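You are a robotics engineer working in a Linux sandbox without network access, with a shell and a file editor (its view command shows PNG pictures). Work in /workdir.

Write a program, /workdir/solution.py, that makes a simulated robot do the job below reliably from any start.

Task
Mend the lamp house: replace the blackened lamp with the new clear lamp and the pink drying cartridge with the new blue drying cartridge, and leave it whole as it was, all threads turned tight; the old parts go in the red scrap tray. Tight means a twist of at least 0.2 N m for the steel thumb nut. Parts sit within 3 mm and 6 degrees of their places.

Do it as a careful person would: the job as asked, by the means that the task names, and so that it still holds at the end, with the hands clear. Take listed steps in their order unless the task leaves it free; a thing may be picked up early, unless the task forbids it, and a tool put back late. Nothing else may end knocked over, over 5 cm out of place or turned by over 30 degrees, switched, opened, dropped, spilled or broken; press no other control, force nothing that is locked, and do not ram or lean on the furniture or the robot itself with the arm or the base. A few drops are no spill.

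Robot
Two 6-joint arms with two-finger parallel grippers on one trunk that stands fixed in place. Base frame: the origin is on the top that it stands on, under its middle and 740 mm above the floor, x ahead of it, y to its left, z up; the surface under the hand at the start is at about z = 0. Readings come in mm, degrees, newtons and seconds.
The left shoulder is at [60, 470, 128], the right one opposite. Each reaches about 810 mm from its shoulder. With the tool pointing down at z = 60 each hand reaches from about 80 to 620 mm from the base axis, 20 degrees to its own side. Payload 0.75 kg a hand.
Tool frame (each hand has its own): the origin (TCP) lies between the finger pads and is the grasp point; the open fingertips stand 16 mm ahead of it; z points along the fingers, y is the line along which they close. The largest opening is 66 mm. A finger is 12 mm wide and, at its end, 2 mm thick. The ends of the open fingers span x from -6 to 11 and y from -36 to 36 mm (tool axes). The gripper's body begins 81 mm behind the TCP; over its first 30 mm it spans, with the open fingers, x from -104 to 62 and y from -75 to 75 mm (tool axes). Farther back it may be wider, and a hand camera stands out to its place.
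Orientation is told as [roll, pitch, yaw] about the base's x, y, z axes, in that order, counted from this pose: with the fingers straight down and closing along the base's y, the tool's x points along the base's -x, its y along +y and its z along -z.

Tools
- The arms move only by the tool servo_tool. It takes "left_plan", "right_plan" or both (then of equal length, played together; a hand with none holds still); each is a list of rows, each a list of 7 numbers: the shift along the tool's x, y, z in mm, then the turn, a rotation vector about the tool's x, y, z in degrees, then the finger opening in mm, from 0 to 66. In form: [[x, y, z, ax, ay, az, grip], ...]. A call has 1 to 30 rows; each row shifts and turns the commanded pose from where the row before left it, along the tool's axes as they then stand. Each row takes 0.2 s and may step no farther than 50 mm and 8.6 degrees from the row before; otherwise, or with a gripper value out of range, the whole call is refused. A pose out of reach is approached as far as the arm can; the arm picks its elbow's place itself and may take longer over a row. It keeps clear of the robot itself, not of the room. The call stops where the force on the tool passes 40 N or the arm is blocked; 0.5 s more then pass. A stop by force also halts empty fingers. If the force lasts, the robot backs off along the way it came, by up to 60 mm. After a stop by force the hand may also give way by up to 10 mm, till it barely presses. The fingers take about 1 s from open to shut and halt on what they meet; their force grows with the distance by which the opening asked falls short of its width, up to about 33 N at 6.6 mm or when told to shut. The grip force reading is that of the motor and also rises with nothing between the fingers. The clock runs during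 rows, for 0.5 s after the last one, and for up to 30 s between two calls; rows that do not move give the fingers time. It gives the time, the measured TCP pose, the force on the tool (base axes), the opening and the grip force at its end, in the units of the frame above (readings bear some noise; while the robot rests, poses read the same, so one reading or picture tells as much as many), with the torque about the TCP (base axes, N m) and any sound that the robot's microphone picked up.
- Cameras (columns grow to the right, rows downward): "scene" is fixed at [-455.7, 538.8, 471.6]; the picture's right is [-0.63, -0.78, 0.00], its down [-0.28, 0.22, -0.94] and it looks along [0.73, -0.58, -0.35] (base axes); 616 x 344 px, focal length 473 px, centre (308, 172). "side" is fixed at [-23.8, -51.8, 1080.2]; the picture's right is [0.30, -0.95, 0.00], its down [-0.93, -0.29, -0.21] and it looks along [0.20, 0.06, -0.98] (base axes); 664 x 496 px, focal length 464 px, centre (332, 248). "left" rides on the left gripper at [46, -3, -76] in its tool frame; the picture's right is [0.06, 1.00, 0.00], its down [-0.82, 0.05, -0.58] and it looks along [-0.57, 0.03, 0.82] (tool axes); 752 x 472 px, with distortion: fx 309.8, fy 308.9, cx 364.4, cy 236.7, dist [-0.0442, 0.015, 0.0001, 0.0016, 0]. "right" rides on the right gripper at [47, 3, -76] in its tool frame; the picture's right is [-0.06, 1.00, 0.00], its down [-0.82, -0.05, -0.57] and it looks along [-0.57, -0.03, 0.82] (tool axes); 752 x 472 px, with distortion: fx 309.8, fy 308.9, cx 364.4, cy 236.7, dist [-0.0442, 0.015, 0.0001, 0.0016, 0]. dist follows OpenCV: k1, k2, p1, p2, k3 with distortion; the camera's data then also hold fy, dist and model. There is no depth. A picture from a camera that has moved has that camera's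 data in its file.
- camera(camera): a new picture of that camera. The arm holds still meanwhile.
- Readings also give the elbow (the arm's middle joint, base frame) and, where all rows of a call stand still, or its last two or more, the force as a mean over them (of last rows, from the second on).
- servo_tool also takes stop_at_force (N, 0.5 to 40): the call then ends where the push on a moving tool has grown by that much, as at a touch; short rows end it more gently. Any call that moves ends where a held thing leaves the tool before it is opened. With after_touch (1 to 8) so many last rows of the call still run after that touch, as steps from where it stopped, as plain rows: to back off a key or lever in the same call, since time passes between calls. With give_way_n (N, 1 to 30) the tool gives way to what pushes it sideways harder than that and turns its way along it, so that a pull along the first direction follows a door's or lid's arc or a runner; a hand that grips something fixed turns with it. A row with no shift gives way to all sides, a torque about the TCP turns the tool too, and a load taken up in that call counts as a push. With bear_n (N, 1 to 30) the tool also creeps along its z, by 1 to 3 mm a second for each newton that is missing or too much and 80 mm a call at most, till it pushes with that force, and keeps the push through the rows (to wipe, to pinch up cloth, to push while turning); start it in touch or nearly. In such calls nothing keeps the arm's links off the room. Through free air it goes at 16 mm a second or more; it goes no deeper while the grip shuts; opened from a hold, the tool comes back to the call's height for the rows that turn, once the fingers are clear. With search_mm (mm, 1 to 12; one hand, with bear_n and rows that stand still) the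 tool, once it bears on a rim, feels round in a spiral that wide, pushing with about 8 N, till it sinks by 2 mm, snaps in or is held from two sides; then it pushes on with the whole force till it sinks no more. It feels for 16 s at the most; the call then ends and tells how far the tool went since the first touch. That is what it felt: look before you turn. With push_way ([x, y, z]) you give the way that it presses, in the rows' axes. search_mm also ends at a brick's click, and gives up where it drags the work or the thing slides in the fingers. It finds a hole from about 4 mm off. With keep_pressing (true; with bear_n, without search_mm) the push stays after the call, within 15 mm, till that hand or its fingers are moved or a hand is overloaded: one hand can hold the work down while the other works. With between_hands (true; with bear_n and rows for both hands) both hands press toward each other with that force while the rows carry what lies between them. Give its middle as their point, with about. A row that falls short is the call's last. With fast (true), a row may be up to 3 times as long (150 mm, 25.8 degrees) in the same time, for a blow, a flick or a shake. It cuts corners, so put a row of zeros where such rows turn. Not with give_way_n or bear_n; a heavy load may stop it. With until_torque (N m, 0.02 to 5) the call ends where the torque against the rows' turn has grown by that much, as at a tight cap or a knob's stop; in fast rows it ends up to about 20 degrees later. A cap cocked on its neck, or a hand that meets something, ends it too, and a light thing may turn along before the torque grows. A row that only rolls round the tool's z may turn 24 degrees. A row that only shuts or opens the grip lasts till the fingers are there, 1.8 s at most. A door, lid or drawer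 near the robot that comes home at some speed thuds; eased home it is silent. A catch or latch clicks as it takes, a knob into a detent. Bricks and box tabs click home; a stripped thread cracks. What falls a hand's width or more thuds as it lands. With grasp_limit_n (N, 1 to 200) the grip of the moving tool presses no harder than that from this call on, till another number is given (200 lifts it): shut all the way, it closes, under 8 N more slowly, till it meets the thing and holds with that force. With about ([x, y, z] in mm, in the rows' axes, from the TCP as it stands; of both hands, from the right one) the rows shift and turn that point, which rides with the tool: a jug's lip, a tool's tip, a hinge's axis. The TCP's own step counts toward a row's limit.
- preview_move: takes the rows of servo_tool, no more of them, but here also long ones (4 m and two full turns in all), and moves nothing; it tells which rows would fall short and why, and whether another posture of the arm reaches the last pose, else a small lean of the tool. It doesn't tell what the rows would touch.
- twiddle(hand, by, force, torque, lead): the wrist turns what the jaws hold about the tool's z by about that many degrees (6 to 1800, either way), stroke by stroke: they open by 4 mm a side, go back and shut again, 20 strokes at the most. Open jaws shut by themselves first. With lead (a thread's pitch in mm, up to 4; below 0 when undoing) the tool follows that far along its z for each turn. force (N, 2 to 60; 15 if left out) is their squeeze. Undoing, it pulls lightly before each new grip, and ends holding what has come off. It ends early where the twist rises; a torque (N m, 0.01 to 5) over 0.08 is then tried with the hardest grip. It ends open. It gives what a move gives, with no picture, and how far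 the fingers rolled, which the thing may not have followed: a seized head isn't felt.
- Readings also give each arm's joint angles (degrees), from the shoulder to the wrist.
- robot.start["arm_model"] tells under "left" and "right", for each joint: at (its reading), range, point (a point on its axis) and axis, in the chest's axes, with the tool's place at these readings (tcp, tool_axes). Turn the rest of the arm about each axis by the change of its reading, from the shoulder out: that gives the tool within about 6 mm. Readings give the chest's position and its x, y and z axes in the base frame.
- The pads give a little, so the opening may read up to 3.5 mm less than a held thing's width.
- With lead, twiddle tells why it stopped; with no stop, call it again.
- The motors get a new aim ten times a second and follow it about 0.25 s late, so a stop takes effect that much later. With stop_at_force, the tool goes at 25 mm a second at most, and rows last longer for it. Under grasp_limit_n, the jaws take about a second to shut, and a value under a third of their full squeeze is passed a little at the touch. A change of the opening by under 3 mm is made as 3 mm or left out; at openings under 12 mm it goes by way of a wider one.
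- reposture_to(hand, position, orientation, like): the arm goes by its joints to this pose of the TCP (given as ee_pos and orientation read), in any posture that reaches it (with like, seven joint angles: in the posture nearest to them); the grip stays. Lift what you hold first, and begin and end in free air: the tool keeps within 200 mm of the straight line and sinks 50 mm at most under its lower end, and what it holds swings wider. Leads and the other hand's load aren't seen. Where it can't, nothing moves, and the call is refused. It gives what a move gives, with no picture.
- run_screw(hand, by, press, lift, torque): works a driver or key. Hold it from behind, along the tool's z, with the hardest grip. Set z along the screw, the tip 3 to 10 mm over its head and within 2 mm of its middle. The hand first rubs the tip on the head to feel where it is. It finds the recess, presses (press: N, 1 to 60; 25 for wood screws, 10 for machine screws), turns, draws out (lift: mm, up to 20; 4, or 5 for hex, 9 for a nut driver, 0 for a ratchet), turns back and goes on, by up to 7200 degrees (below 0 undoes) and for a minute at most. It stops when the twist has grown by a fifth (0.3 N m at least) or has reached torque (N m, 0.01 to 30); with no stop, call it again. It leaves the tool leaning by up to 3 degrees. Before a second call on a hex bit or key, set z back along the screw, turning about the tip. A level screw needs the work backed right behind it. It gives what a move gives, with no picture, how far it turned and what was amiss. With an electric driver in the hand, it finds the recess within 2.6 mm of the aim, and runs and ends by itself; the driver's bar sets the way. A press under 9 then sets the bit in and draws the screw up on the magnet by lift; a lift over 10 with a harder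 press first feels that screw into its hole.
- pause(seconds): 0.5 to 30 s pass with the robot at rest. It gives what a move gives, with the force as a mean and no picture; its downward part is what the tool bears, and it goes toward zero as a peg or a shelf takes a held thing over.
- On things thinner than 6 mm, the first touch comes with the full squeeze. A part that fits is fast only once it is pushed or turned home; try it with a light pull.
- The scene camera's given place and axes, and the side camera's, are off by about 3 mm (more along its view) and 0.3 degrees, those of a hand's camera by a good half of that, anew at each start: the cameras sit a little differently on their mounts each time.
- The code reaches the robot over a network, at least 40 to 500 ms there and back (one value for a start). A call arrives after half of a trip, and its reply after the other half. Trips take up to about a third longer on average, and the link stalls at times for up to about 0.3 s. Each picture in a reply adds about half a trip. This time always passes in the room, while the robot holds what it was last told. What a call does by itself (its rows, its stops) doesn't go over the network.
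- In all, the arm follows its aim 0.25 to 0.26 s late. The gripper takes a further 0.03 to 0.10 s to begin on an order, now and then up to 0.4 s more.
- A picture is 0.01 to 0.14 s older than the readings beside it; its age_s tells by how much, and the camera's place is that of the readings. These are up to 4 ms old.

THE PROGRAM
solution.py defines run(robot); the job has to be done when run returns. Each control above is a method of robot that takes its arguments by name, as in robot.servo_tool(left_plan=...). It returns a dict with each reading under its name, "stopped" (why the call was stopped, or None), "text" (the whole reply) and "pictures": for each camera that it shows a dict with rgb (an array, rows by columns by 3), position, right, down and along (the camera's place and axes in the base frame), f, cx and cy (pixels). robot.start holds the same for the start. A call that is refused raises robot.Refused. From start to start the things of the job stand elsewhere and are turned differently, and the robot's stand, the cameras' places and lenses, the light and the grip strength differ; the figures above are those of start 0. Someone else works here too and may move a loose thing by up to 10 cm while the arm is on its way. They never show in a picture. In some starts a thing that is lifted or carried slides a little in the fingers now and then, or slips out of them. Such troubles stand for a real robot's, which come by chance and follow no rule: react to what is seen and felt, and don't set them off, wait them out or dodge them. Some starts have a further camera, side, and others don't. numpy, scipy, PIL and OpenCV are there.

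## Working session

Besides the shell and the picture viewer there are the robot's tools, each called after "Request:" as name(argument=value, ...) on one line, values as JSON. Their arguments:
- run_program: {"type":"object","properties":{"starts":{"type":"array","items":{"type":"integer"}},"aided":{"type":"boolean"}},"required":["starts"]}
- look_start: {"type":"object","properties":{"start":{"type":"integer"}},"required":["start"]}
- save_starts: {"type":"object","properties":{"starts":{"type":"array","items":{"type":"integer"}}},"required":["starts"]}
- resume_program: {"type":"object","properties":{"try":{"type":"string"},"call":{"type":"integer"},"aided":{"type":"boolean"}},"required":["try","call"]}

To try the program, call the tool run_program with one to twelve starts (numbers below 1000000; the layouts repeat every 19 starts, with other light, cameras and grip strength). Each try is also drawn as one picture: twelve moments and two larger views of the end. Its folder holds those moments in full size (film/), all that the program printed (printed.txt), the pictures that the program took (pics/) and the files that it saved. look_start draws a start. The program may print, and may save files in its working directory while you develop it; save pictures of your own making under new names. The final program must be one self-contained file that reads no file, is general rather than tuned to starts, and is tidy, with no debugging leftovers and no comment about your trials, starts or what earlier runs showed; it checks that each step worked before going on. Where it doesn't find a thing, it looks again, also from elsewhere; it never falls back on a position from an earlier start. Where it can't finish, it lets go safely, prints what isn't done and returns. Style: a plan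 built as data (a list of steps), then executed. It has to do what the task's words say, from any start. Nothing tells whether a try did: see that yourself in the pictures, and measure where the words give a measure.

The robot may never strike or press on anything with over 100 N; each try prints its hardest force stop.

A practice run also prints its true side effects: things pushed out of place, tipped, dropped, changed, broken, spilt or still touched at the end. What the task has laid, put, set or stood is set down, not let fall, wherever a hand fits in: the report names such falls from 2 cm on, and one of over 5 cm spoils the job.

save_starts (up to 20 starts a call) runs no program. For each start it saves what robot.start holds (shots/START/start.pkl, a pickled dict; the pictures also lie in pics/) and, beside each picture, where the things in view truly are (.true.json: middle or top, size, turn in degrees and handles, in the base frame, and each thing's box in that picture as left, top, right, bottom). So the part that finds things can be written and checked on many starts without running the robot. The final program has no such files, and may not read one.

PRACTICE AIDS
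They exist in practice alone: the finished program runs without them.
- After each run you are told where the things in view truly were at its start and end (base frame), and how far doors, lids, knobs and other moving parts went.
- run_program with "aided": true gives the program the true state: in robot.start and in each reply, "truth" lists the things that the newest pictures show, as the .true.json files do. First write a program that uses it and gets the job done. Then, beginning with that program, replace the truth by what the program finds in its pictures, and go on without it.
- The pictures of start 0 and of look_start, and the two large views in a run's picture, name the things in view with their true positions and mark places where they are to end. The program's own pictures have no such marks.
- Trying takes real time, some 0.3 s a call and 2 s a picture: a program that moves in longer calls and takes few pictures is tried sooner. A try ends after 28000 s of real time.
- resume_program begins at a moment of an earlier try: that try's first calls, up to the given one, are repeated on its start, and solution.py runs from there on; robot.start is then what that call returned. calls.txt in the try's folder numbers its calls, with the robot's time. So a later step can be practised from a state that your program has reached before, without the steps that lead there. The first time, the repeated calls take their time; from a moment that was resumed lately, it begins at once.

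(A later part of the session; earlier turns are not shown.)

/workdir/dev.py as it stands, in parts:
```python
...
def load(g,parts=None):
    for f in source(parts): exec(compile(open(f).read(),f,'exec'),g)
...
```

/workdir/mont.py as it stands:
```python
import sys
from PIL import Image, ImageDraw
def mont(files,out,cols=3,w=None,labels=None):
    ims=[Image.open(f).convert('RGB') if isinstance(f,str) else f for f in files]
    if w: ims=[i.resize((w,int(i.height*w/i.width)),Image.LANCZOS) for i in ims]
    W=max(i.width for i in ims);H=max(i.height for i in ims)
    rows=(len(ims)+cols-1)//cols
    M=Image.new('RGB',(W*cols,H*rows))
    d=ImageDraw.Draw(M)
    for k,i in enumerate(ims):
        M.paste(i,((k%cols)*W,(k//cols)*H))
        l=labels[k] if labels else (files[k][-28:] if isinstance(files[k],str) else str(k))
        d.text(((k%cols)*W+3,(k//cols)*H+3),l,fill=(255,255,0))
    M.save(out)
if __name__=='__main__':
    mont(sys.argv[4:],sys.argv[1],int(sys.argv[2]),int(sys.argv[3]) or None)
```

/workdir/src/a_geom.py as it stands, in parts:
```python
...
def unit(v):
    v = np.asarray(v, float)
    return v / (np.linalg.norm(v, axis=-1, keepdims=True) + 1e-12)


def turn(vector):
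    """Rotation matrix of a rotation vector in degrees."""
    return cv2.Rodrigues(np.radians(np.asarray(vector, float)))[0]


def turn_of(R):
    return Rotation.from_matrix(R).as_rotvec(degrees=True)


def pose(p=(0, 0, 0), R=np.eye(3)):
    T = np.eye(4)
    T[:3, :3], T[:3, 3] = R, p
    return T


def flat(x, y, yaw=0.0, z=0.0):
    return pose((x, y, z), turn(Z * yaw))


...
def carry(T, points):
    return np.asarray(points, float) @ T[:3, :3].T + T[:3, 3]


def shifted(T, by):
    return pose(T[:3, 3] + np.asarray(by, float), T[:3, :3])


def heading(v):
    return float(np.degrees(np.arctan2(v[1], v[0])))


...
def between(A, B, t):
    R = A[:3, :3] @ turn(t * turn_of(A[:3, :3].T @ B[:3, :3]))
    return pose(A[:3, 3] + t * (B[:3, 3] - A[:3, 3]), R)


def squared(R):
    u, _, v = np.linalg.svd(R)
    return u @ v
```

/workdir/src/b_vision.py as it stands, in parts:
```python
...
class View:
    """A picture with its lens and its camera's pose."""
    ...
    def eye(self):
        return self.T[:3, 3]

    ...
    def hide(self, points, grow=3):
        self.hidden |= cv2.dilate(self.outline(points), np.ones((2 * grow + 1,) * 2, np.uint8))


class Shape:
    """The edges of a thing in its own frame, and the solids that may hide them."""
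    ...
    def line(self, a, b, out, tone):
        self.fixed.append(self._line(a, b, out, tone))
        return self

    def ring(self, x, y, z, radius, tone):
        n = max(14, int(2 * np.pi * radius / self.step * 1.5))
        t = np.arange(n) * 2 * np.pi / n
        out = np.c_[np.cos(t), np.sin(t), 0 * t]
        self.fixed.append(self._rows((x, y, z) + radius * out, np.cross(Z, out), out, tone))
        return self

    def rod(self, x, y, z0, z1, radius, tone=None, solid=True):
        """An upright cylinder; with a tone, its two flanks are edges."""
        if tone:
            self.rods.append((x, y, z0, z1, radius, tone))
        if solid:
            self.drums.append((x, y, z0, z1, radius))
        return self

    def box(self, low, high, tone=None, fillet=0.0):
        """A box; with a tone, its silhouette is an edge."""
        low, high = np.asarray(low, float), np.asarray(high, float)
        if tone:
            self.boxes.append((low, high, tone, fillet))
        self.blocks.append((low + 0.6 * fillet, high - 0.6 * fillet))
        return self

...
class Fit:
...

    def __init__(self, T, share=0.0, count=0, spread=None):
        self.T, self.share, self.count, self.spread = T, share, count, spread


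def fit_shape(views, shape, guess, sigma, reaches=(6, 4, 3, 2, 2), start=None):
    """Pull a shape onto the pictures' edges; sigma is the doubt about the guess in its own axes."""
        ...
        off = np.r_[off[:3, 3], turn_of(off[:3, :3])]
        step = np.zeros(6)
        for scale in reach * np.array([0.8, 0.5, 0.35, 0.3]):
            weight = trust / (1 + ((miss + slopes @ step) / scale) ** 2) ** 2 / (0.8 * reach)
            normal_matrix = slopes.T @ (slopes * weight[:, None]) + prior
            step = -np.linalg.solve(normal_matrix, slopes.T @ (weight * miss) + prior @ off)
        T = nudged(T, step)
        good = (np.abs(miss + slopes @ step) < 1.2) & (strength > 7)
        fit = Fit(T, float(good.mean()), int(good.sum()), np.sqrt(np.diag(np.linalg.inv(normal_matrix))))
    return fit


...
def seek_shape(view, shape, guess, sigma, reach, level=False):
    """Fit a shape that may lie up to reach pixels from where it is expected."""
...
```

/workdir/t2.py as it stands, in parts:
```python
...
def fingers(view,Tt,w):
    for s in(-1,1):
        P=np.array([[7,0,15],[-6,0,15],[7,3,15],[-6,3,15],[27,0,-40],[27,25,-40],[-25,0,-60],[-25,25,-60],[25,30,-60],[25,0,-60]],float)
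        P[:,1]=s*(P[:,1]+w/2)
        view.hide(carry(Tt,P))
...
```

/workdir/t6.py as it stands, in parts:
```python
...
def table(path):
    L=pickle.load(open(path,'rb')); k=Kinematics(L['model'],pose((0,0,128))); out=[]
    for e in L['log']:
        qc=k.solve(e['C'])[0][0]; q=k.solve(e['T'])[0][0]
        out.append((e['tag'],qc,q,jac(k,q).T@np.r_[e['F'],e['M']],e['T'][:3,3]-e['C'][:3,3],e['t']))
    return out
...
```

```bash
cd /workdir; cat > src/c_kin.py <<'E'


# ------------------------------------------------------------------ the arms

def signed_angle(a, b, axis):
    def dot(u, v):
        return (u * v).sum(-1)
    return np.degrees(np.arctan2(dot(np.cross(a, b), axis), dot(a, b) - dot(a, axis) * dot(b, axis)))


class Kinematics:
    """Waist, shoulder, elbow and ball wrist, with sizes and ranges from the arm's model."""

    JOINTS = [0, 1, 3, 4, 5, 6]

    def __init__(self, model, chest):
        points = carry(chest, np.array(model["point"], float)[self.JOINTS])
        axes = np.array(model["axis"], float)[self.JOINTS] @ chest[:3, :3].T
        tool = chest @ pose(model["tcp"], squared(np.array(model["tool_axes"], float).T))
        self.shoulder, elbow, wrist = points[[1, 2, 4]]
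        self.upper, self.fore = np.linalg.norm(elbow - self.shoulder), np.linalg.norm(wrist - elbow)
        self.hand = np.linalg.norm(tool[:3, 3] - wrist)
        pitch, fore = np.cross(Z, wrist - self.shoulder), wrist - elbow
        ways = [Z, pitch, pitch, fore, np.cross(fore, tool[:3, 2]), tool[:3, 2]]
        signs = np.sign((axes * ways).sum(1))[:, None]
        travel = (np.array(model["range"], float) - np.array(model["at"], float)[:, None])[self.JOINTS]
        self.range = np.sort(self._solve(tool[None])[0].T + signs * travel, axis=1)

    def _solve(self, T):
        wrist = T[:, :3, 3] - self.hand * T[:, :3, 2]
        way = wrist - self.shoulder
        span = np.linalg.norm(way, axis=1)
        ahead = unit(way * [1, 1, 0])
        pitch = np.cross(Z, ahead)
        lift = np.arccos(np.clip((self.upper ** 2 + span ** 2 - self.fore ** 2) / (2 * self.upper * span), -1, 1))
        lean = (np.arccos(way[:, 2] / span) - lift)[:, None]
        upper = np.sin(lean) * ahead + np.cos(lean) * Z
        elbow = self.shoulder + self.upper * upper
        fore, tool_z = unit(wrist - elbow), T[:, :3, 2]
        hinge = unit(np.cross(fore, tool_z))
        angles = np.stack([np.degrees(np.arctan2(ahead[:, 1], ahead[:, 0])), np.degrees(lean[:, 0]),
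                           signed_angle(upper, fore, pitch), signed_angle(pitch, hinge, fore),
                           signed_angle(fore, tool_z, hinge), signed_angle(hinge, T[:, :3, 1], tool_z)], 1)
        return angles, elbow, wrist, self.upper + self.fore - span

    def angles(self, T):
        return self._solve(T[None])[0][0]

    def solve(self, poses):
        """Joint angles, elbows, wrists and the room left to any limit (below 0: out of reach)."""
        q, elbow, wrist, slack = self._solve(np.asarray(poses).reshape(-1, 4, 4))
        room = np.minimum(q - self.range[:, 0], self.range[:, 1] - q).min(1)
        return q, elbow, wrist, np.minimum.reduce([room, slack - 4, q[:, 4] - 14])

    def forward(self, q):
        R = turn(Z * q[0]) @ turn(Y * q[1])
        p = self.shoulder + self.upper * R[:, 2]
        R = R @ turn(Y * q[2])
        p = p + self.fore * R[:, 2]
        R = R @ turn(Z * q[3]) @ turn(Y * q[4]) @ turn(Z * q[5])
        return pose(p + self.hand * R[:, 2], R)

    def bent(self, q, errors):
        """The true joint angles: the readings, plus their offsets, plus the sag under gravity."""
        fore = np.sin(np.radians(q[1] + q[2]))
        lever = np.sin(np.radians(q[1])) + fore
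        return q + errors[:6] + np.array([0, errors[6] * lever, errors[7] * fore, 0, 0, 0])


def finger_shape(width):
    """The outlines of both fingers in the tool's frame."""
    shape = Shape(1.0)
    for side in (-1, 1):
        def at(x, out, z):
            return x, side * (width / 2 + out), z
        shape.line(at(7.3, 0, 16.1), at(-0.5, 0, 16.1), (0, -side, 1), "dark")
        shape.line(at(-2.2, 0.15, 14.1), at(-15.9, 3.9, -23.9), (-1, -side, 0), "dark")
        shape.line(at(8.7, 3.1, 14.1), at(13.3, 13.0, -8.9), (1, 0, 1), "dark")
    return shape


def finger_hulls(width):
    """Convex bodies that cover each finger, in the tool's frame."""
    blade = [(8.3, 0, 16.1), (-1.5, 0, 16.1), (8.3, 2.3, 16.1), (19.5, 5, -40), (19.5, 26, -40),
             (-27, 7, -55), (-27, 30, -55)]
    root = [(21, 5, -32), (21, 40, -32), (21, 5, -62), (21, 40, -62), (-10, 7, -60), (-10, 40, -60)]
    return [(np.array(hull, float) + (0, width / 2, 0)) * (1, side, 1) for hull in (blade, root) for side in (-1, 1)]


class Arm:
    """One arm. Its poses are true ones: the readings corrected by the calibration."""

    BACKLASH = np.array([0.2, 0.42, 0.28, 0.03, 0.05, 0.25])

    def __init__(self, robot, side):
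        start = robot.start
        self.robot, self.side = robot, side
        chest = pose(start["chest position"], np.array(start["chest axes"], float).T)
        self.kin = Kinematics(start["arm_model"][side], chest)
        self.errors = np.zeros(8)
        self.take(start)
        self.aim, self.bias = self.read, np.zeros(6)
        self.grip = self.width
        self.told_mount = self.mount = inv(self.read) @ View(start["pictures"][side]).T

    def take(self, reply):
        self.reply = reply
        R = Rotation.from_euler("xyz", reply[self.side + "_orientation"], degrees=True).as_matrix()
        self.read = pose(reply[self.side + "_ee_pos"], R @ DOWN)
        self.width = reply[self.side + "_gripper_width"]
        self.force = np.array(reply[self.side + "_force"], float)
        return reply

    @property
    def q(self):
        return self.kin.angles(self.read)

    @property
    def T(self):
        return self.kin.forward(self.kin.bent(self.q, self.errors))

    def readings_for(self, T):
        q = self.kin.angles(T)
        return q - (self.kin.bent(q, self.errors) - q)

    def rebase(self):
        """After a call that moved the aim by itself, take the aim from the readings."""
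        self.aim = self.kin.forward(self.q - self.bias)

    def play(self, aims, **options):
        """Run through commanded poses, one row each."""
        for first in range(0, len(aims), 30):
            rows = []
            for aim in aims[first:first + 30]:
                step = inv(self.aim) @ aim
                rows.append([float(v) for v in (*step[:3, 3], *turn_of(step[:3, :3]), self.grip)])
                self.aim = aim
            self.take(self.robot.servo_tool(**{self.side + "_plan": rows}, **options))
            if self.reply["stopped"] or "bear_n" in options or "give_way_n" in options:
                self.rebase()
            if self.reply["stopped"]:
                break
        return self.reply

    def follow(self, path, pace=35.0, rest=1, **options):
        """Move through true poses on straight legs, at pace mm a row, and lean into the backlash at the end."""
        goals = [self.readings_for(T) for T in path]
        way = goals[-1] - (goals[-2] if len(goals) > 1 else self.q)
        lean = np.clip(way / 0.3, -1, 1) * self.BACKLASH
        goals[-1] = goals[-1] + lean
        aims = [self.aim]
        for q in goals:
            a, b = aims[-1], self.kin.forward(q - self.bias)
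            distance, angle = gap(a, b)
            n = int(np.ceil(max(distance / pace, angle / 8.0, 1e-6)))
            aims += [between(a, b, (i + 1) / n) for i in range(n)]
        self.play(aims[1:] + aims[-1:] * rest, **options)
        return lean

    def go(self, goal, pace=35.0, **options):
        self.follow([goal], pace, **options)
        return self.reply

    def settle(self, goal, within=0.7, tries=8, point=(0, 0, 0), height=1.5, pace=35.0):
        """Bring a point of the tool to where it would be in the goal pose, in spite of the joints' friction."""
        target = self.readings_for(goal)
        lean = self.follow([goal], pace, rest=2)
        for left in range(tries, -1, -1):
            if self.reply["stopped"]:
                return False
            u = self.kin.angles(self.aim)
            driven = np.abs(lean) > 0.9 * self.BACKLASH
            self.bias = np.where(driven, self.bias + 0.75 * (self.q - u + lean - self.bias), self.bias)
            miss = carry(goal, point) - carry(self.T, point)
            slack = 1.0 if left > tries / 2 else 1.4
            if np.hypot(*miss[:2]) < within * slack and abs(miss[2]) < height * slack and gap(goal, self.T)[1] < 1.2:
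                return True
            if left:
                way = target - self.q
                move = np.abs(way) > 0.07 * np.array([1, 1, 1, 1.8, 1.8, 3])
                lean = np.sign(way) * self.BACKLASH * move
                self.play([self.kin.forward(np.where(move, target + lean - self.bias, u))] * 3)
        return False

    def jaws(self, width, **options):
        self.grip = float(width)
        self.play([self.aim] * 3, **options)
        return self.width

    def twiddle(self, **options):
        before = self.read
        self.take(self.robot.twiddle(hand=self.side, **options))
        self.rebase()
        self.grip = self.width
        return self.reply

    def look(self):
        """A picture from the hand, placed by the calibration, with the fingers masked."""
        view = View(self.robot.camera(camera=self.side)["pictures"][self.side])
        self.read = view.T @ inv(self.told_mount)
        view.T = self.T @ self.mount
        for hull in finger_hulls(self.width):
            view.hide(carry(self.T, hull), 3)
        return view

    def find_fingers(self):
        """Learn how the camera sits on its mount from where it sees the fingers."""
        view = View(self.robot.camera(camera=self.side)["pictures"][self.side])
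        view.T = self.told_mount
        fit = seek_shape(view, finger_shape(self.width), np.eye(4), (2, 2, 2, 0.05, 0.05, 0.05), 18)
        if fit.share > 0.8:
            self.mount = inv(fit.T) @ self.told_mount
        return fit.share > 0.8
E
python3 - <<'E'
import re
p='/workdir/src/b_vision.py'; s=open(p).read()
s=s.replace('''    def __init__(self, T, share=0.0, count=0, spread=None):
        self.T, self.share, self.count, self.spread = T, share, count, spread''','''    def __init__(self, T, share=0.0, count=0, doubt=None):
        self.T, self.share, self.count, self.doubt = T, share, count, doubt''')
s=s.replace("np.sqrt(np.diag(np.linalg.inv(normal_matrix))))","np.linalg.inv(normal_matrix))")
open(p,'w').write(s)
E
cat > exp.py <<'E'
from dev import *
load(globals(),'abc')
from scipy.optimize import least_squares
np.set_printoptions(suppress=True,linewidth=170,precision=2)
def base_shape(): return Shape().box((-85,-50,0),(85,50,30),'cool',5)
def hood_shape(): return Shape().box((-65,-29,30),(65,29,96),'dark').box((-17,-5,94),(17,5,120),'green',2)
def nut_shape(x,z=113): return Shape().ring(x,0,z,12.7,'light').ring(x,0,z,3.4,'dark').rod(x,0,z-17,z,12.7)
def house(nuts=(-48,48)):
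    s=base_shape()+hood_shape()
    for x in nuts: s=s+nut_shape(x)
    return s
def down(p,yaw): return pose(p,turn(Z*yaw)@DOWN)
def calibrate(a,H,obs):
    def res(x):
        r=[]; Hh=H@flat(*x[8:11])
        for q,rel,W in obs:
            D=inv(a.kin.forward(a.kin.bent(q,x[:8]))@rel)@Hh
            r+=list(W@np.r_[D[:3,3],turn_of(D[:3,:3])])
        return np.r_[r,x[:8]/[1.5,1.5,1.5,3,3,3,.4,.4],x[8:]/[2,2,.7]]
    o=least_squares(res,np.r_[a.errors,0,0,0]); a.errors=o.x[:8]
    print('cal',o.x,np.sqrt(np.mean(o.fun**2)).round(2)); return H@flat(*o.x[8:])
def survey(a,H):
    az=heading(H[:3,3]-a.kin.shoulder); obs=[]
    for yaw,tx,ty,z in[(0,0,0,200),(70,0,0,180),(0,0,-30,200),(-60,25,0,200)]:
        T=pose(H[:3,3]+(0,0,z),turn(Z*az)@turn([tx,ty,0])@turn(Z*yaw)@DOWN)
        T=shifted(T,-T[:3,2]*[1,1,0]*80)
        if a.kin.solve(T)[3][0]<2 or (a.kin.solve(T)[2][0][0]<120): continue
        a.go(T,rest=2); v=a.look(); f=seek_shape(v,house(),H,[15,15,15,4,4,4],40)
        W=np.linalg.cholesky(np.linalg.inv(f.doubt*2+np.diag(np.square([.5,.5,.5,.15,.15,.15])))).T
        obs.append((a.q,inv(a.T)@f.T,W)); print(f.share)
        Hn=calibrate(a,H,obs)
    return Hn
def say(a,tag=''):
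    r=a.reply; extra=[l for l in r['text'].split('\n') if not l.startswith(('left_','right_','chest','time_s','left joints','right joints'))]
    print(tag,'t',r['time_s'],'p',a.T[:3,3].round(1),'w',a.width,'gf',r[a.side+'_gripper_force'],'F',a.force,'M',r[a.side+'_ft_torque'],extra)
def begin(robot):
    t={x['name']:x for x in robot.start['truth']}
    H=flat(*t['lamp hood']['centre'][:2],t['lamp hood']['yaw'])
    arms=[Arm(robot,h) for h in('left','right')]
    for a in arms:
        a.follow([pose((250,a.T[1,3],290),DOWN),pose((230,370*(1 if a.side=='left' else -1),290),DOWN)])
        print(a.find_fingers(),(a.mount-a.told_mount)[:3,3])
    return t,H,arms
def relook(a,H,shape,tag=''):
    v=a.look(); f=seek_shape(v,shape,H,[4,4,4,1,1,1],15); D=inv(H)@f.T
    print('look',tag,round(f.share,2),f.count,D[:3,3],turn_of(D[:3,:3])); return f.T
E
cat > solution.py <<'E'
import sys; sys.path.insert(0,'/workdir')
from exp import *
def run(robot):
    t,H,(a,b)=begin(robot)
    H=survey(a,H)
    G=lambda x,y,z,yaw:H@down((x,y,z),yaw)
    for k,x in enumerate((-48,48)):
        a.grip=40
        a.go(G(x,0,150,90)); H=relook(a,H,house((-48,48)[k:]))
        n=[0]
        print(a.settle(G(x,0,137,90)@pose((-2.5,0,0)))); H=relook(a,H,house((-48,48)[k:]))
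        print(a.settle(G(x,0,115,90)@pose((-2.5,0,0)),pace=10)); say(a,'at nut'); print(inv(H)@a.T[:,3]); a.look()
        for i in range(5):
            a.twiddle(by=-1080,force=25,lead=-1.0,torque=0.6); say(a,'tw'); print(inv(H)@a.T[:,3]); a.look()
            if a.width<28: break
        a.grip=0
        a.go(shifted(a.T,(0,0,40)),pace=10); say(a,'up'); a.look()
        P=down((200+50*k,260,60),-30); a.follow([shifted(P,(0,0,100)),P]); a.go(shifted(P,(0,0,-42)),pace=8); say(a,'down'); a.jaws(45); a.go(P); a.look(); a.go(shifted(P,(0,0,100)))
    a.grip=30
    a.go(G(0,0,160,0)); H=relook(a,H,house(()))
    a.settle(G(0,0,116,0)@pose((-2.5,0,0)),pace=10); a.jaws(0); say(a,'hood'); a.look()
    a.go(shifted(a.T,(0,0,15)),pace=5); say(a,'lift'); a.look()
    a.go(shifted(a.T,(0,0,80)),pace=10); say(a,'lift'); a.look(); robot.camera(camera='scene')
    P=down((100,290,210),heading(H[:3,0])); a.go(P); a.go(shifted(P,(0,0,-100)));a.go(shifted(P,(0,0,-126)),pace=6); say(a,'down'); a.jaws(40); a.go(P)
    a.grip=66
    for z,yaw,y in((190,90,-30),(150,90,-10),(150,0,0)):
        a.go(G(0,y,z,yaw),rest=2); a.look()
    robot.camera(camera='scene');robot.camera(camera='side')
E
```

```text
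(no output)
```

Request:
run_program(starts=[15], aided=true)

```text
start 15: the program ran to its end; ended at 548 s after 94 calls; force stops 2, the hardest at 49 N; side effects: none; picture: runs/007_start15/film.png
truly, at the start (base frame, mm): lamp house base middle [152.0, 45.0, 52.0], turned -75.0 degrees; lamp hood middle [157.0, 46.0, 75.0], turned -75.0 degrees; blue drying cartridge middle [118.0, -113.0, 10.0], turned -4.0 degrees; clear lamp middle [361.0, -214.0, 14.0], turned -57.0 degrees; steel thumb nut middle [145.0, 93.0, 104.0], turned -75.0 degrees; steel thumb nut middle [169.0, 0.0, 104.0], turned -75.0 degrees; lamp scrap top [80.0, -240.0, 4.0], turned -90.0 degrees; leaflet middle [448.0, 81.0, 133.0], turned -74.0 degrees; spares holder middle [230.0, -240.0, 10.0], turned -90.0 degrees; red scrap tray middle [80.0, -240.0, 15.0], turned -90.0 degrees
truly, at the end (base frame, mm): lamp house base middle [93.0, 279.0, 52.0], turned -79.0 degrees; lamp hood middle [98.0, 280.0, 75.0], turned -79.0 degrees; blue drying cartridge middle [118.0, -113.0, 10.0], turned -4.0 degrees; clear lamp middle [361.0, -214.0, 14.0], turned -57.0 degrees; steel thumb nut middle [89.0, 327.0, 104.0], turned -100.0 degrees; steel thumb nut middle [107.0, 233.0, 105.0], turned 63.0 degrees; lamp scrap top [80.0, -240.0, 4.0], turned -90.0 degrees; leaflet middle [448.0, 81.0, 133.0], turned -74.0 degrees; spares holder middle [230.0, -240.0, 10.0], turned -90.0 degrees; red scrap tray middle [80.0, -240.0, 15.0], turned -90.0 degrees
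]
tw t 250.4 p [155.1  94.9 115.1] w 66.0 gf 0.1 F [-0.9  3.5 -0.3] M [-0.15, -0.11, 0.07] ['stopped: the force on the tool changed by as much as was asked; the commanded pose is now the measured one', 'fingers rolled: -2.0', 'strokes: 2']
[-48.71   9.1  114.84   1.  ]
tw t 305.1 p [157.4 113.3 112.1] w 0.0 gf 0.0 F [-0.1  0.1  1.6] M [0.07, -0.02, -0.01] ['fingers rolled: 0.0', 'strokes: 0', 'stopped: the grip shut on nothing']
[-65.93  15.75 111.93   1.  ]
up t 306.9 p [157.5 112.2 146.5] w 0.0 gf 0.0 F [ 1.1  1.  -4.5] M [-0.06, 0.0, -0.02] []
down t 312.2 p [200.8 257.   16.7] w 0.0 gf 0.1 F [-0.8 -1.1  7. ] M [0.1, 0.03, -0.01] []
look  0.75 257 [-0.75 -0.94  0.13] [-0.1   0.52 -2.97]
True
look  0.74 246 [ 0.34  0.11 -0.06] [ 0.02 -0.07 -0.02]
True
at nut t 330.6 p [169.1  -1.5 114.4] w 39.4 gf 0.2 F [  2.8 -13.2   0.3] M [0.07, -0.06, 0.08] []
[ 47.7    2.62 114.23   1.  ]
tw t 394.9 p [165.5  -2.2 125.5] w 66.0 gf 0.1 F [-0.5  2.9 -1.5] M [-0.06, -0.07, 0.04] ['fingers rolled: -103.0', 'strokes: 3']
[ 47.67  -1.02 125.25   1.  ]
tw t 464.4 p [167.7   1.6 113.4] w 66.0 gf 0.1 F [ 1.5 -5.4  1.2] M [0.09, 0.1, -0.03] ['fingers rolled: -41.0', 'strokes: 3']
[ 44.38   1.91 113.18   1.  ]
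tw t 500.7 p [164.4   2.4 137.5] w 66.0 gf 0.1 F [-2.2  9.8 -1.7] M [-0.1, -0.08, -0.09] ['stopped: the force on the tool changed by as much as was asked; the commanded pose is now the measured one', 'fingers rolled: 0.0', 'strokes: 0']
[ 42.83  -1.24 137.25   1.  ]
tw t 504.7 p [165.2   1.6 138. ] w 0.0 gf 20.8 F [ 0.2 -1.1  1.6] M [0.11, 0.04, -0.04] ['fingers rolled: 0.0', 'strokes: 0', 'stopped: the jaws are shut, and hold nothing']
[ 43.77  -0.69 137.78   1.  ]
up t 506.6 p [165.2   2.5 170.8] w 0.0 gf 21.1 F [ 0.3  1.6 -4.2] M [-0.12, 0.05, -0.08] []
down t 511.8 p [251.  257.8  20.6] w 0.0 gf 20.6 F [ 0.5 -1.6  3.2] M [0.05, 0.09, 0.05] []
look  0.94 184 [ 1.23  1.83 -0.53] [ 0.4   0.17 -0.03]
hood t 527.0 p [158.3  39.9 114.8] w 9.3 gf 33.0 F [-0.2  0.3 -1.9] M [-0.21, 0.0, -0.01] []
lift t 528.5 p [157.7  45.9 114.9] w 9.3 gf 32.6 F [ -2.6  10.9 -18.6] M [-0.21, -0.19, 0.06] []
lift t 530.8 p [157.   48.6 167.8] w 9.3 gf 32.8 F [ -2.2   6.  -29.1] M [-0.25, -0.2, 0.05] []
down t 536.0 p [104.7 275.7 111.1] w 9.6 gf 32.4 F [-2.4  2.3  1.1] M [-0.02, -0.09, 0.16] ['stops so far: 2, the hardest at 49 N', 'stopped in row 6 (left hand): the force on the tool passed its limit at 49 N (the readings are from after the stop); the commanded pose is now the measured one']
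```

```bash
cd /workdir; head -24 runs/007_start15/printed.txt | cut -c1-330; R=runs/007_start15/pics; ls $R/*left.png | wc -l; python3 mont.py v/a.png 3 560 $(ls $R/*left.png | sed -n '9,20p')
```

```text
True [-2.14  0.74  3.06]
True [-0.62  2.03  1.09]
0.9484848484848485
cal [-0.17 -0.58  0.64 -3.45 -2.85 -2.16 -0.06  0.05  0.67  0.14 -0.11] 0.46
0.8848167539267016
cal [-0.25 -0.76  1.   -3.37 -3.44 -2.52 -0.08  0.07  1.09 -0.22  0.22] 0.54
0.8790849673202614
cal [-0.1  -1.21  1.03 -3.36 -3.53 -1.08  0.22  0.08  1.85  1.06 -1.03] 0.72
look  0.82 307 [-0.63 -0.1   0.22] [-0.04 -0.16 -0.04]
True
look  0.84 288 [-0.14 -0.27  0.17] [-0.03  0.01 -0.  ]
True
at nut t 27.3 p [149.   92.4 115.2] w 40.0 gf 0.2 F [ 1.9 -5.6  1. ] M [-0.04, 0.05, 0.01] []
[-47.7   2.5 114.9   1. ]
tw t 99.2 p [150.1  94.  109.1] w 66.0 gf 0.0 F [-1.6  0.8  1.6] M [-0.09, -0.02, -0.06] ['fingers rolled: -63.0', 'strokes: 4']
[-48.97   4.04 108.88   1.  ]
tw t 152.6 p [146.3  94.1  98.8] w 58.6 gf 22.4 F [-1.8  0.6  3.1] M [-0.12, -0.11, -0.21] ['fingers rolled: -3.0', 'strokes: 3', 'stopped: the arm has no room for the strokes']
[-50.07   0.36  98.53   1.  ]
tw t 203.4 p [146.4  94.6  86.6] w 58.3 gf 22.4 F [-0.4 -2.2  4. ] M [0.03, 0.03, -0.16] ['fingers rolled: -3.0', 'strokes: 3', 'stopped: the arm has no room for the strokes']
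[-50.51   0.54  86.35   1.  ]
tw t 250.4 p [155.1  94.9 115.1] w 66.0 gf 0.1 F [-0.9  3.5 -0.3] M [-0.15, -0.11, 0.07] ['stopped: the force on the tool changed by as much as was asked; the commanded pose is now the measured one', 'fingers rolled: -2.0', 'strokes: 2']
[-48.71   9.1  114.84   1.  ]
tw t 305.1 p [157.4 113.3 112.1] w 0.0 gf 0.0 F [-0.1  0.1  1.6] M [0.07, -0.02, -0.01] ['fingers rolled: 0.0', 'strokes: 0', 'stopped: the grip shut on nothing']
[-65.93  15.75 111.93   1.  ]
31
```

View /workdir/v/a.png

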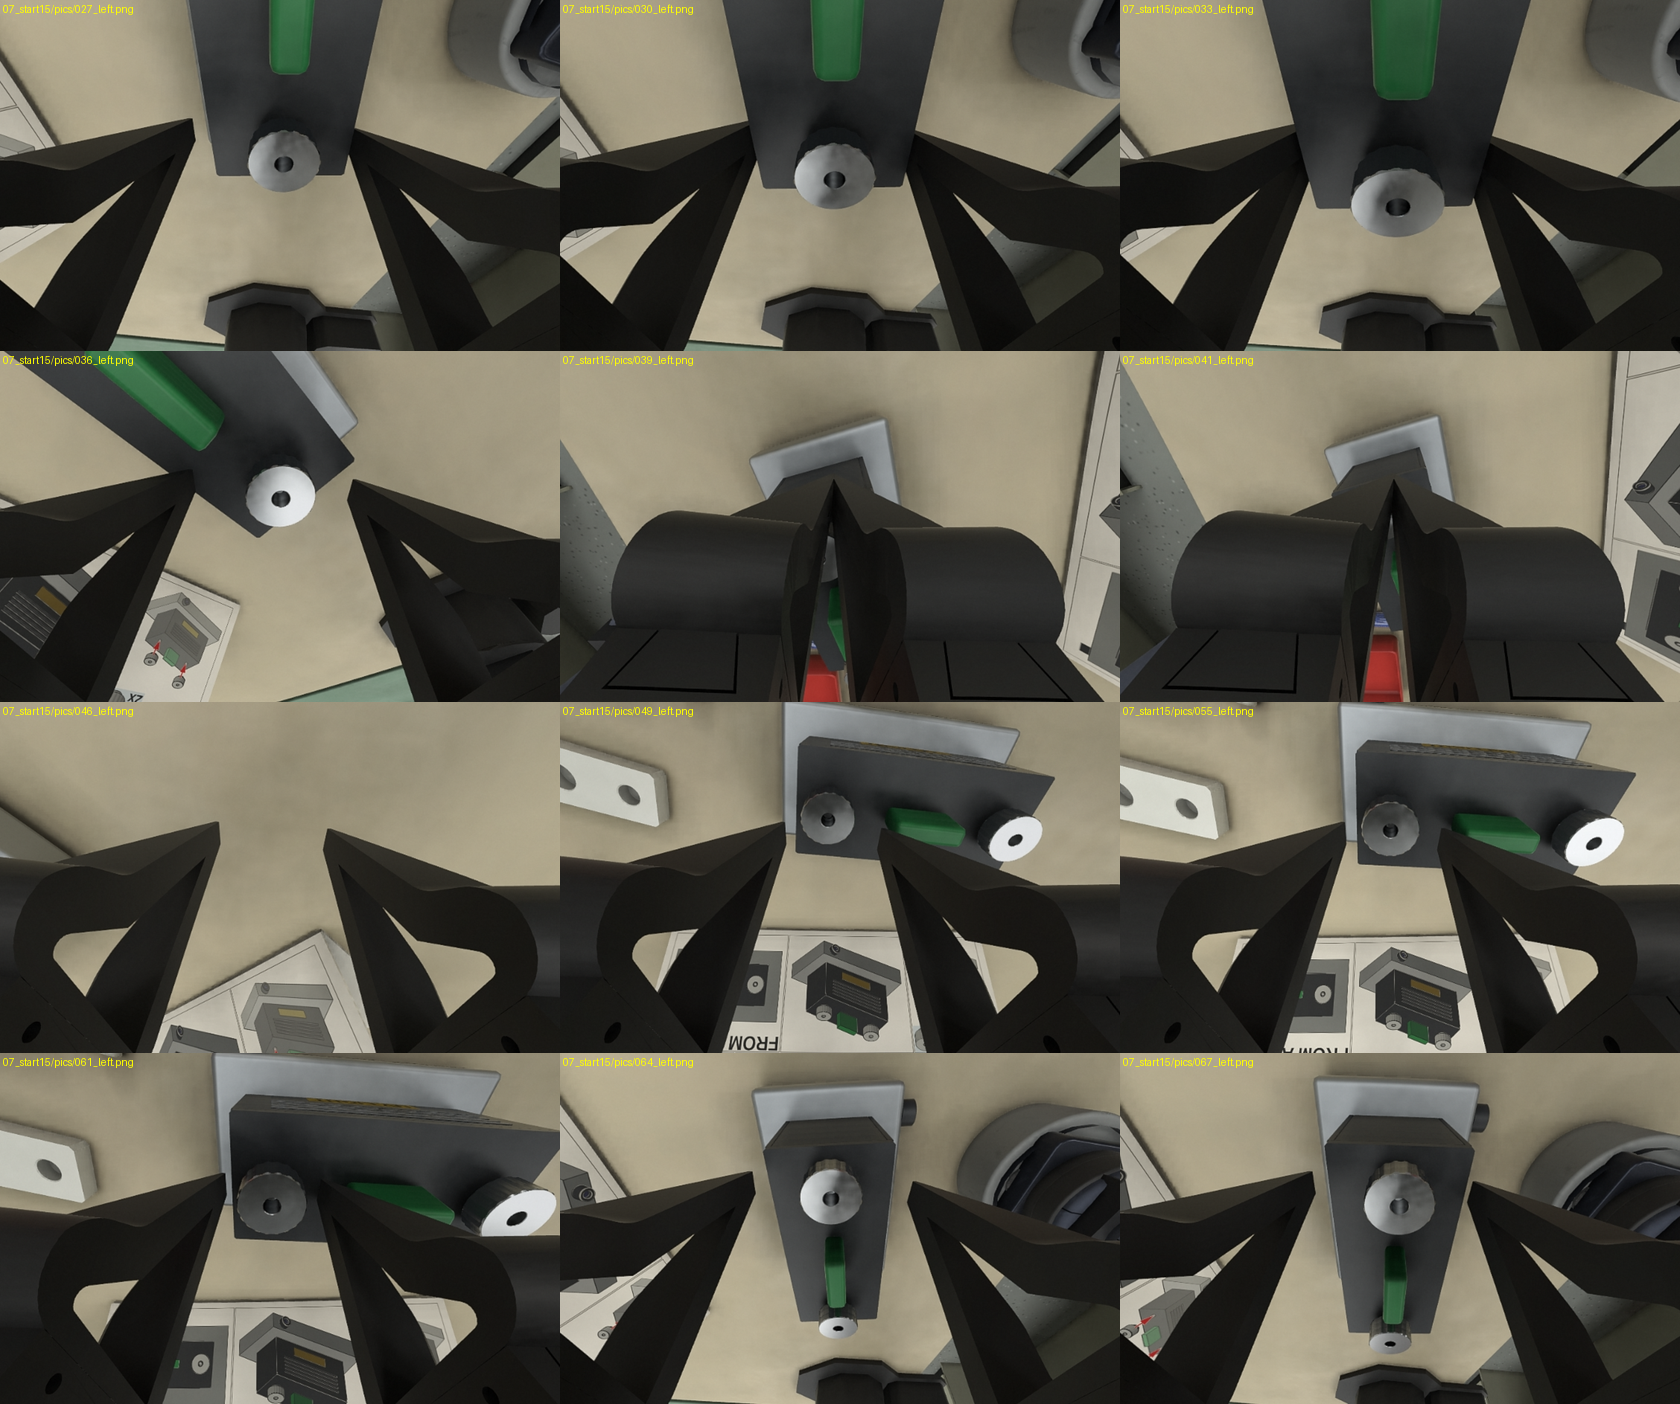

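```bash
cd /workdir
cat >> exp.py <<'E'
def roll(a,deg,step=20,**k):
    n=int(np.ceil(abs(deg)/step)); A=a.aim
    a.play([A@pose(R=turn(Z*deg*(i+1)/n)) for i in range(n)]+[A@pose(R=turn(Z*deg))],**k)
def spin_pose(a,p,spin):
    T=down(p,0); q=a.kin.angles(T); return T@pose(R=turn(Z*(spin-q[5])))
def nut_height(a,H,x):
    v=a.look(); f=fit_shape([v],nut_shape(0,113),H@pose((x,0,0)),[.3,.3,6,.01,.01,.01],(12,8,5,3,2,2)); return (inv(H)@f.T)[:3,3],round(f.share,2)
E
cat > solution.py <<'E'
import sys; sys.path.insert(0,'/workdir')
from exp import *
def run(robot):
    t,H,(a,b)=begin(robot)
    H=survey(a,H); print(a.kin.range)
    G=lambda x,y,z,yaw:H@down((x,y,z),yaw)
    for k,x in enumerate((-48,)):
        a.grip=40
        a.go(G(x,0,150,90)); H=relook(a,H,house((-48,48)[k:]))
        print(a.settle(G(x,0,137,90))); H=relook(a,H,house((-48,48)[k:]))
        a.jaws(33)
        z=120
        for i in range(9):
            P=spin_pose(a,carry(H,(x,0,z)),120)
            if i==0: a.go(shifted(P,(0,0,15)))
            ok=a.settle(P@pose((-1,0,0)),pace=10); print(ok,(inv(H)@a.T)[:3,3],'nut',nut_height(a,H,x))
            a.jaws(0); say(a,'shut')
            roll(a,-120); say(a,'roll'); roll(a,-120); say(a,'roll'); print(a.q[5])
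            a.jaws(33); roll(a,240)
E
```

```text
(no output)
```

Request:
run_program(starts=[15], aided=true)

```text
start 15: the program crashed; ended at 30 s after 21 calls; force stops 0; side effects: none; picture: runs/008_start15/film.png
truly, at the start (base frame, mm): lamp house base middle [152.0, 45.0, 52.0], turned -75.0 degrees; lamp hood middle [157.0, 46.0, 75.0], turned -75.0 degrees; blue drying cartridge middle [118.0, -113.0, 10.0], turned -4.0 degrees; clear lamp middle [361.0, -214.0, 14.0], turned -57.0 degrees; steel thumb nut middle [145.0, 93.0, 104.0], turned -75.0 degrees; steel thumb nut middle [169.0, 0.0, 104.0], turned -75.0 degrees; lamp scrap top [80.0, -240.0, 4.0], turned -90.0 degrees; leaflet middle [448.0, 81.0, 133.0], turned -74.0 degrees; spares holder middle [230.0, -240.0, 10.0], turned -90.0 degrees; red scrap tray middle [80.0, -240.0, 15.0], turned -90.0 degrees
truly, at the end (base frame, mm): lamp house base middle [152.0, 45.0, 52.0], turned -75.0 degrees; lamp hood middle [157.0, 46.0, 75.0], turned -75.0 degrees; blue drying cartridge middle [118.0, -113.0, 10.0], turned -4.0 degrees; clear lamp middle [361.0, -214.0, 14.0], turned -57.0 degrees; steel thumb nut middle [145.0, 93.0, 104.0], turned -75.0 degrees; steel thumb nut middle [169.0, 0.0, 104.0], turned -75.0 degrees; lamp scrap top [80.0, -240.0, 4.0], turned -90.0 degrees; leaflet middle [448.0, 81.0, 133.0], turned -74.0 degrees; spares holder middle [230.0, -240.0, 10.0], turned -90.0 degrees; red scrap tray middle [80.0, -240.0, 15.0], turned -90.0 degrees
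True [-2.14  0.74  3.08]
True [-0.62  2.03  1.09]
0.939209726443769
cal [-0.15 -0.57  0.64 -3.48 -2.97 -2.12 -0.06  0.05  0.67  0.13 -0.11] 0.46
0.8865435356200527
cal [-0.22 -0.76  1.01 -3.39 -3.47 -2.35 -0.07  0.07  1.03 -0.09  0.1 ] 0.48
0.8896103896103896
cal [-0.13 -1.21  1.02 -3.35 -3.55 -1.2   0.23  0.07  1.77  0.97 -0.93] 0.65
[[-175.02  174.98]
 [ -92.77   81.23]
 [  -9.24  166.76]
 [-174.96  175.04]
 [-105.02  125.98]
 [-175.05  174.95]]
look  0.83 311 [-0.7  -0.41  0.08] [-0.02 -0.17 -0.05]
True
look  0.8 290 [ 0.24 -0.03  0.1 ] [-0.06 -0.    0.01]
Traceback (most recent call last):
  File "solution.py", line 16, in run
    ok=a.settle(P@pose((-1,0,0)),pace=10); print(ok,(inv(H)@a.T)[:3,3],'nut',nut_height(a,H,x))
  File "/workdir/src/c_kin.py", line 182, in settle
    self.play([self.kin.forward(np.where(move, target + lean - self.bias, u))] * 3)
    ~~~~~~~~~^^^^^^^^^^^^^^^^^^^^^^^^^^^^^^^^^^^^^^^^^^^^^^^^^^^^^^^^^^^^^^^^^^^^^^
  File "/workdir/src/c_kin.py", line 138, in play
    self.take(self.robot.servo_tool(**{self.side + "_plan": rows}, **options))
              ~~~~~~~~~~~~~~~~~~~~~^^^^^^^^^^^^^^^^^^^^^^^^^^^^^^^^^^^^^^^^^^
Refused: row 1 steps farther than a row can; nothing moved
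```

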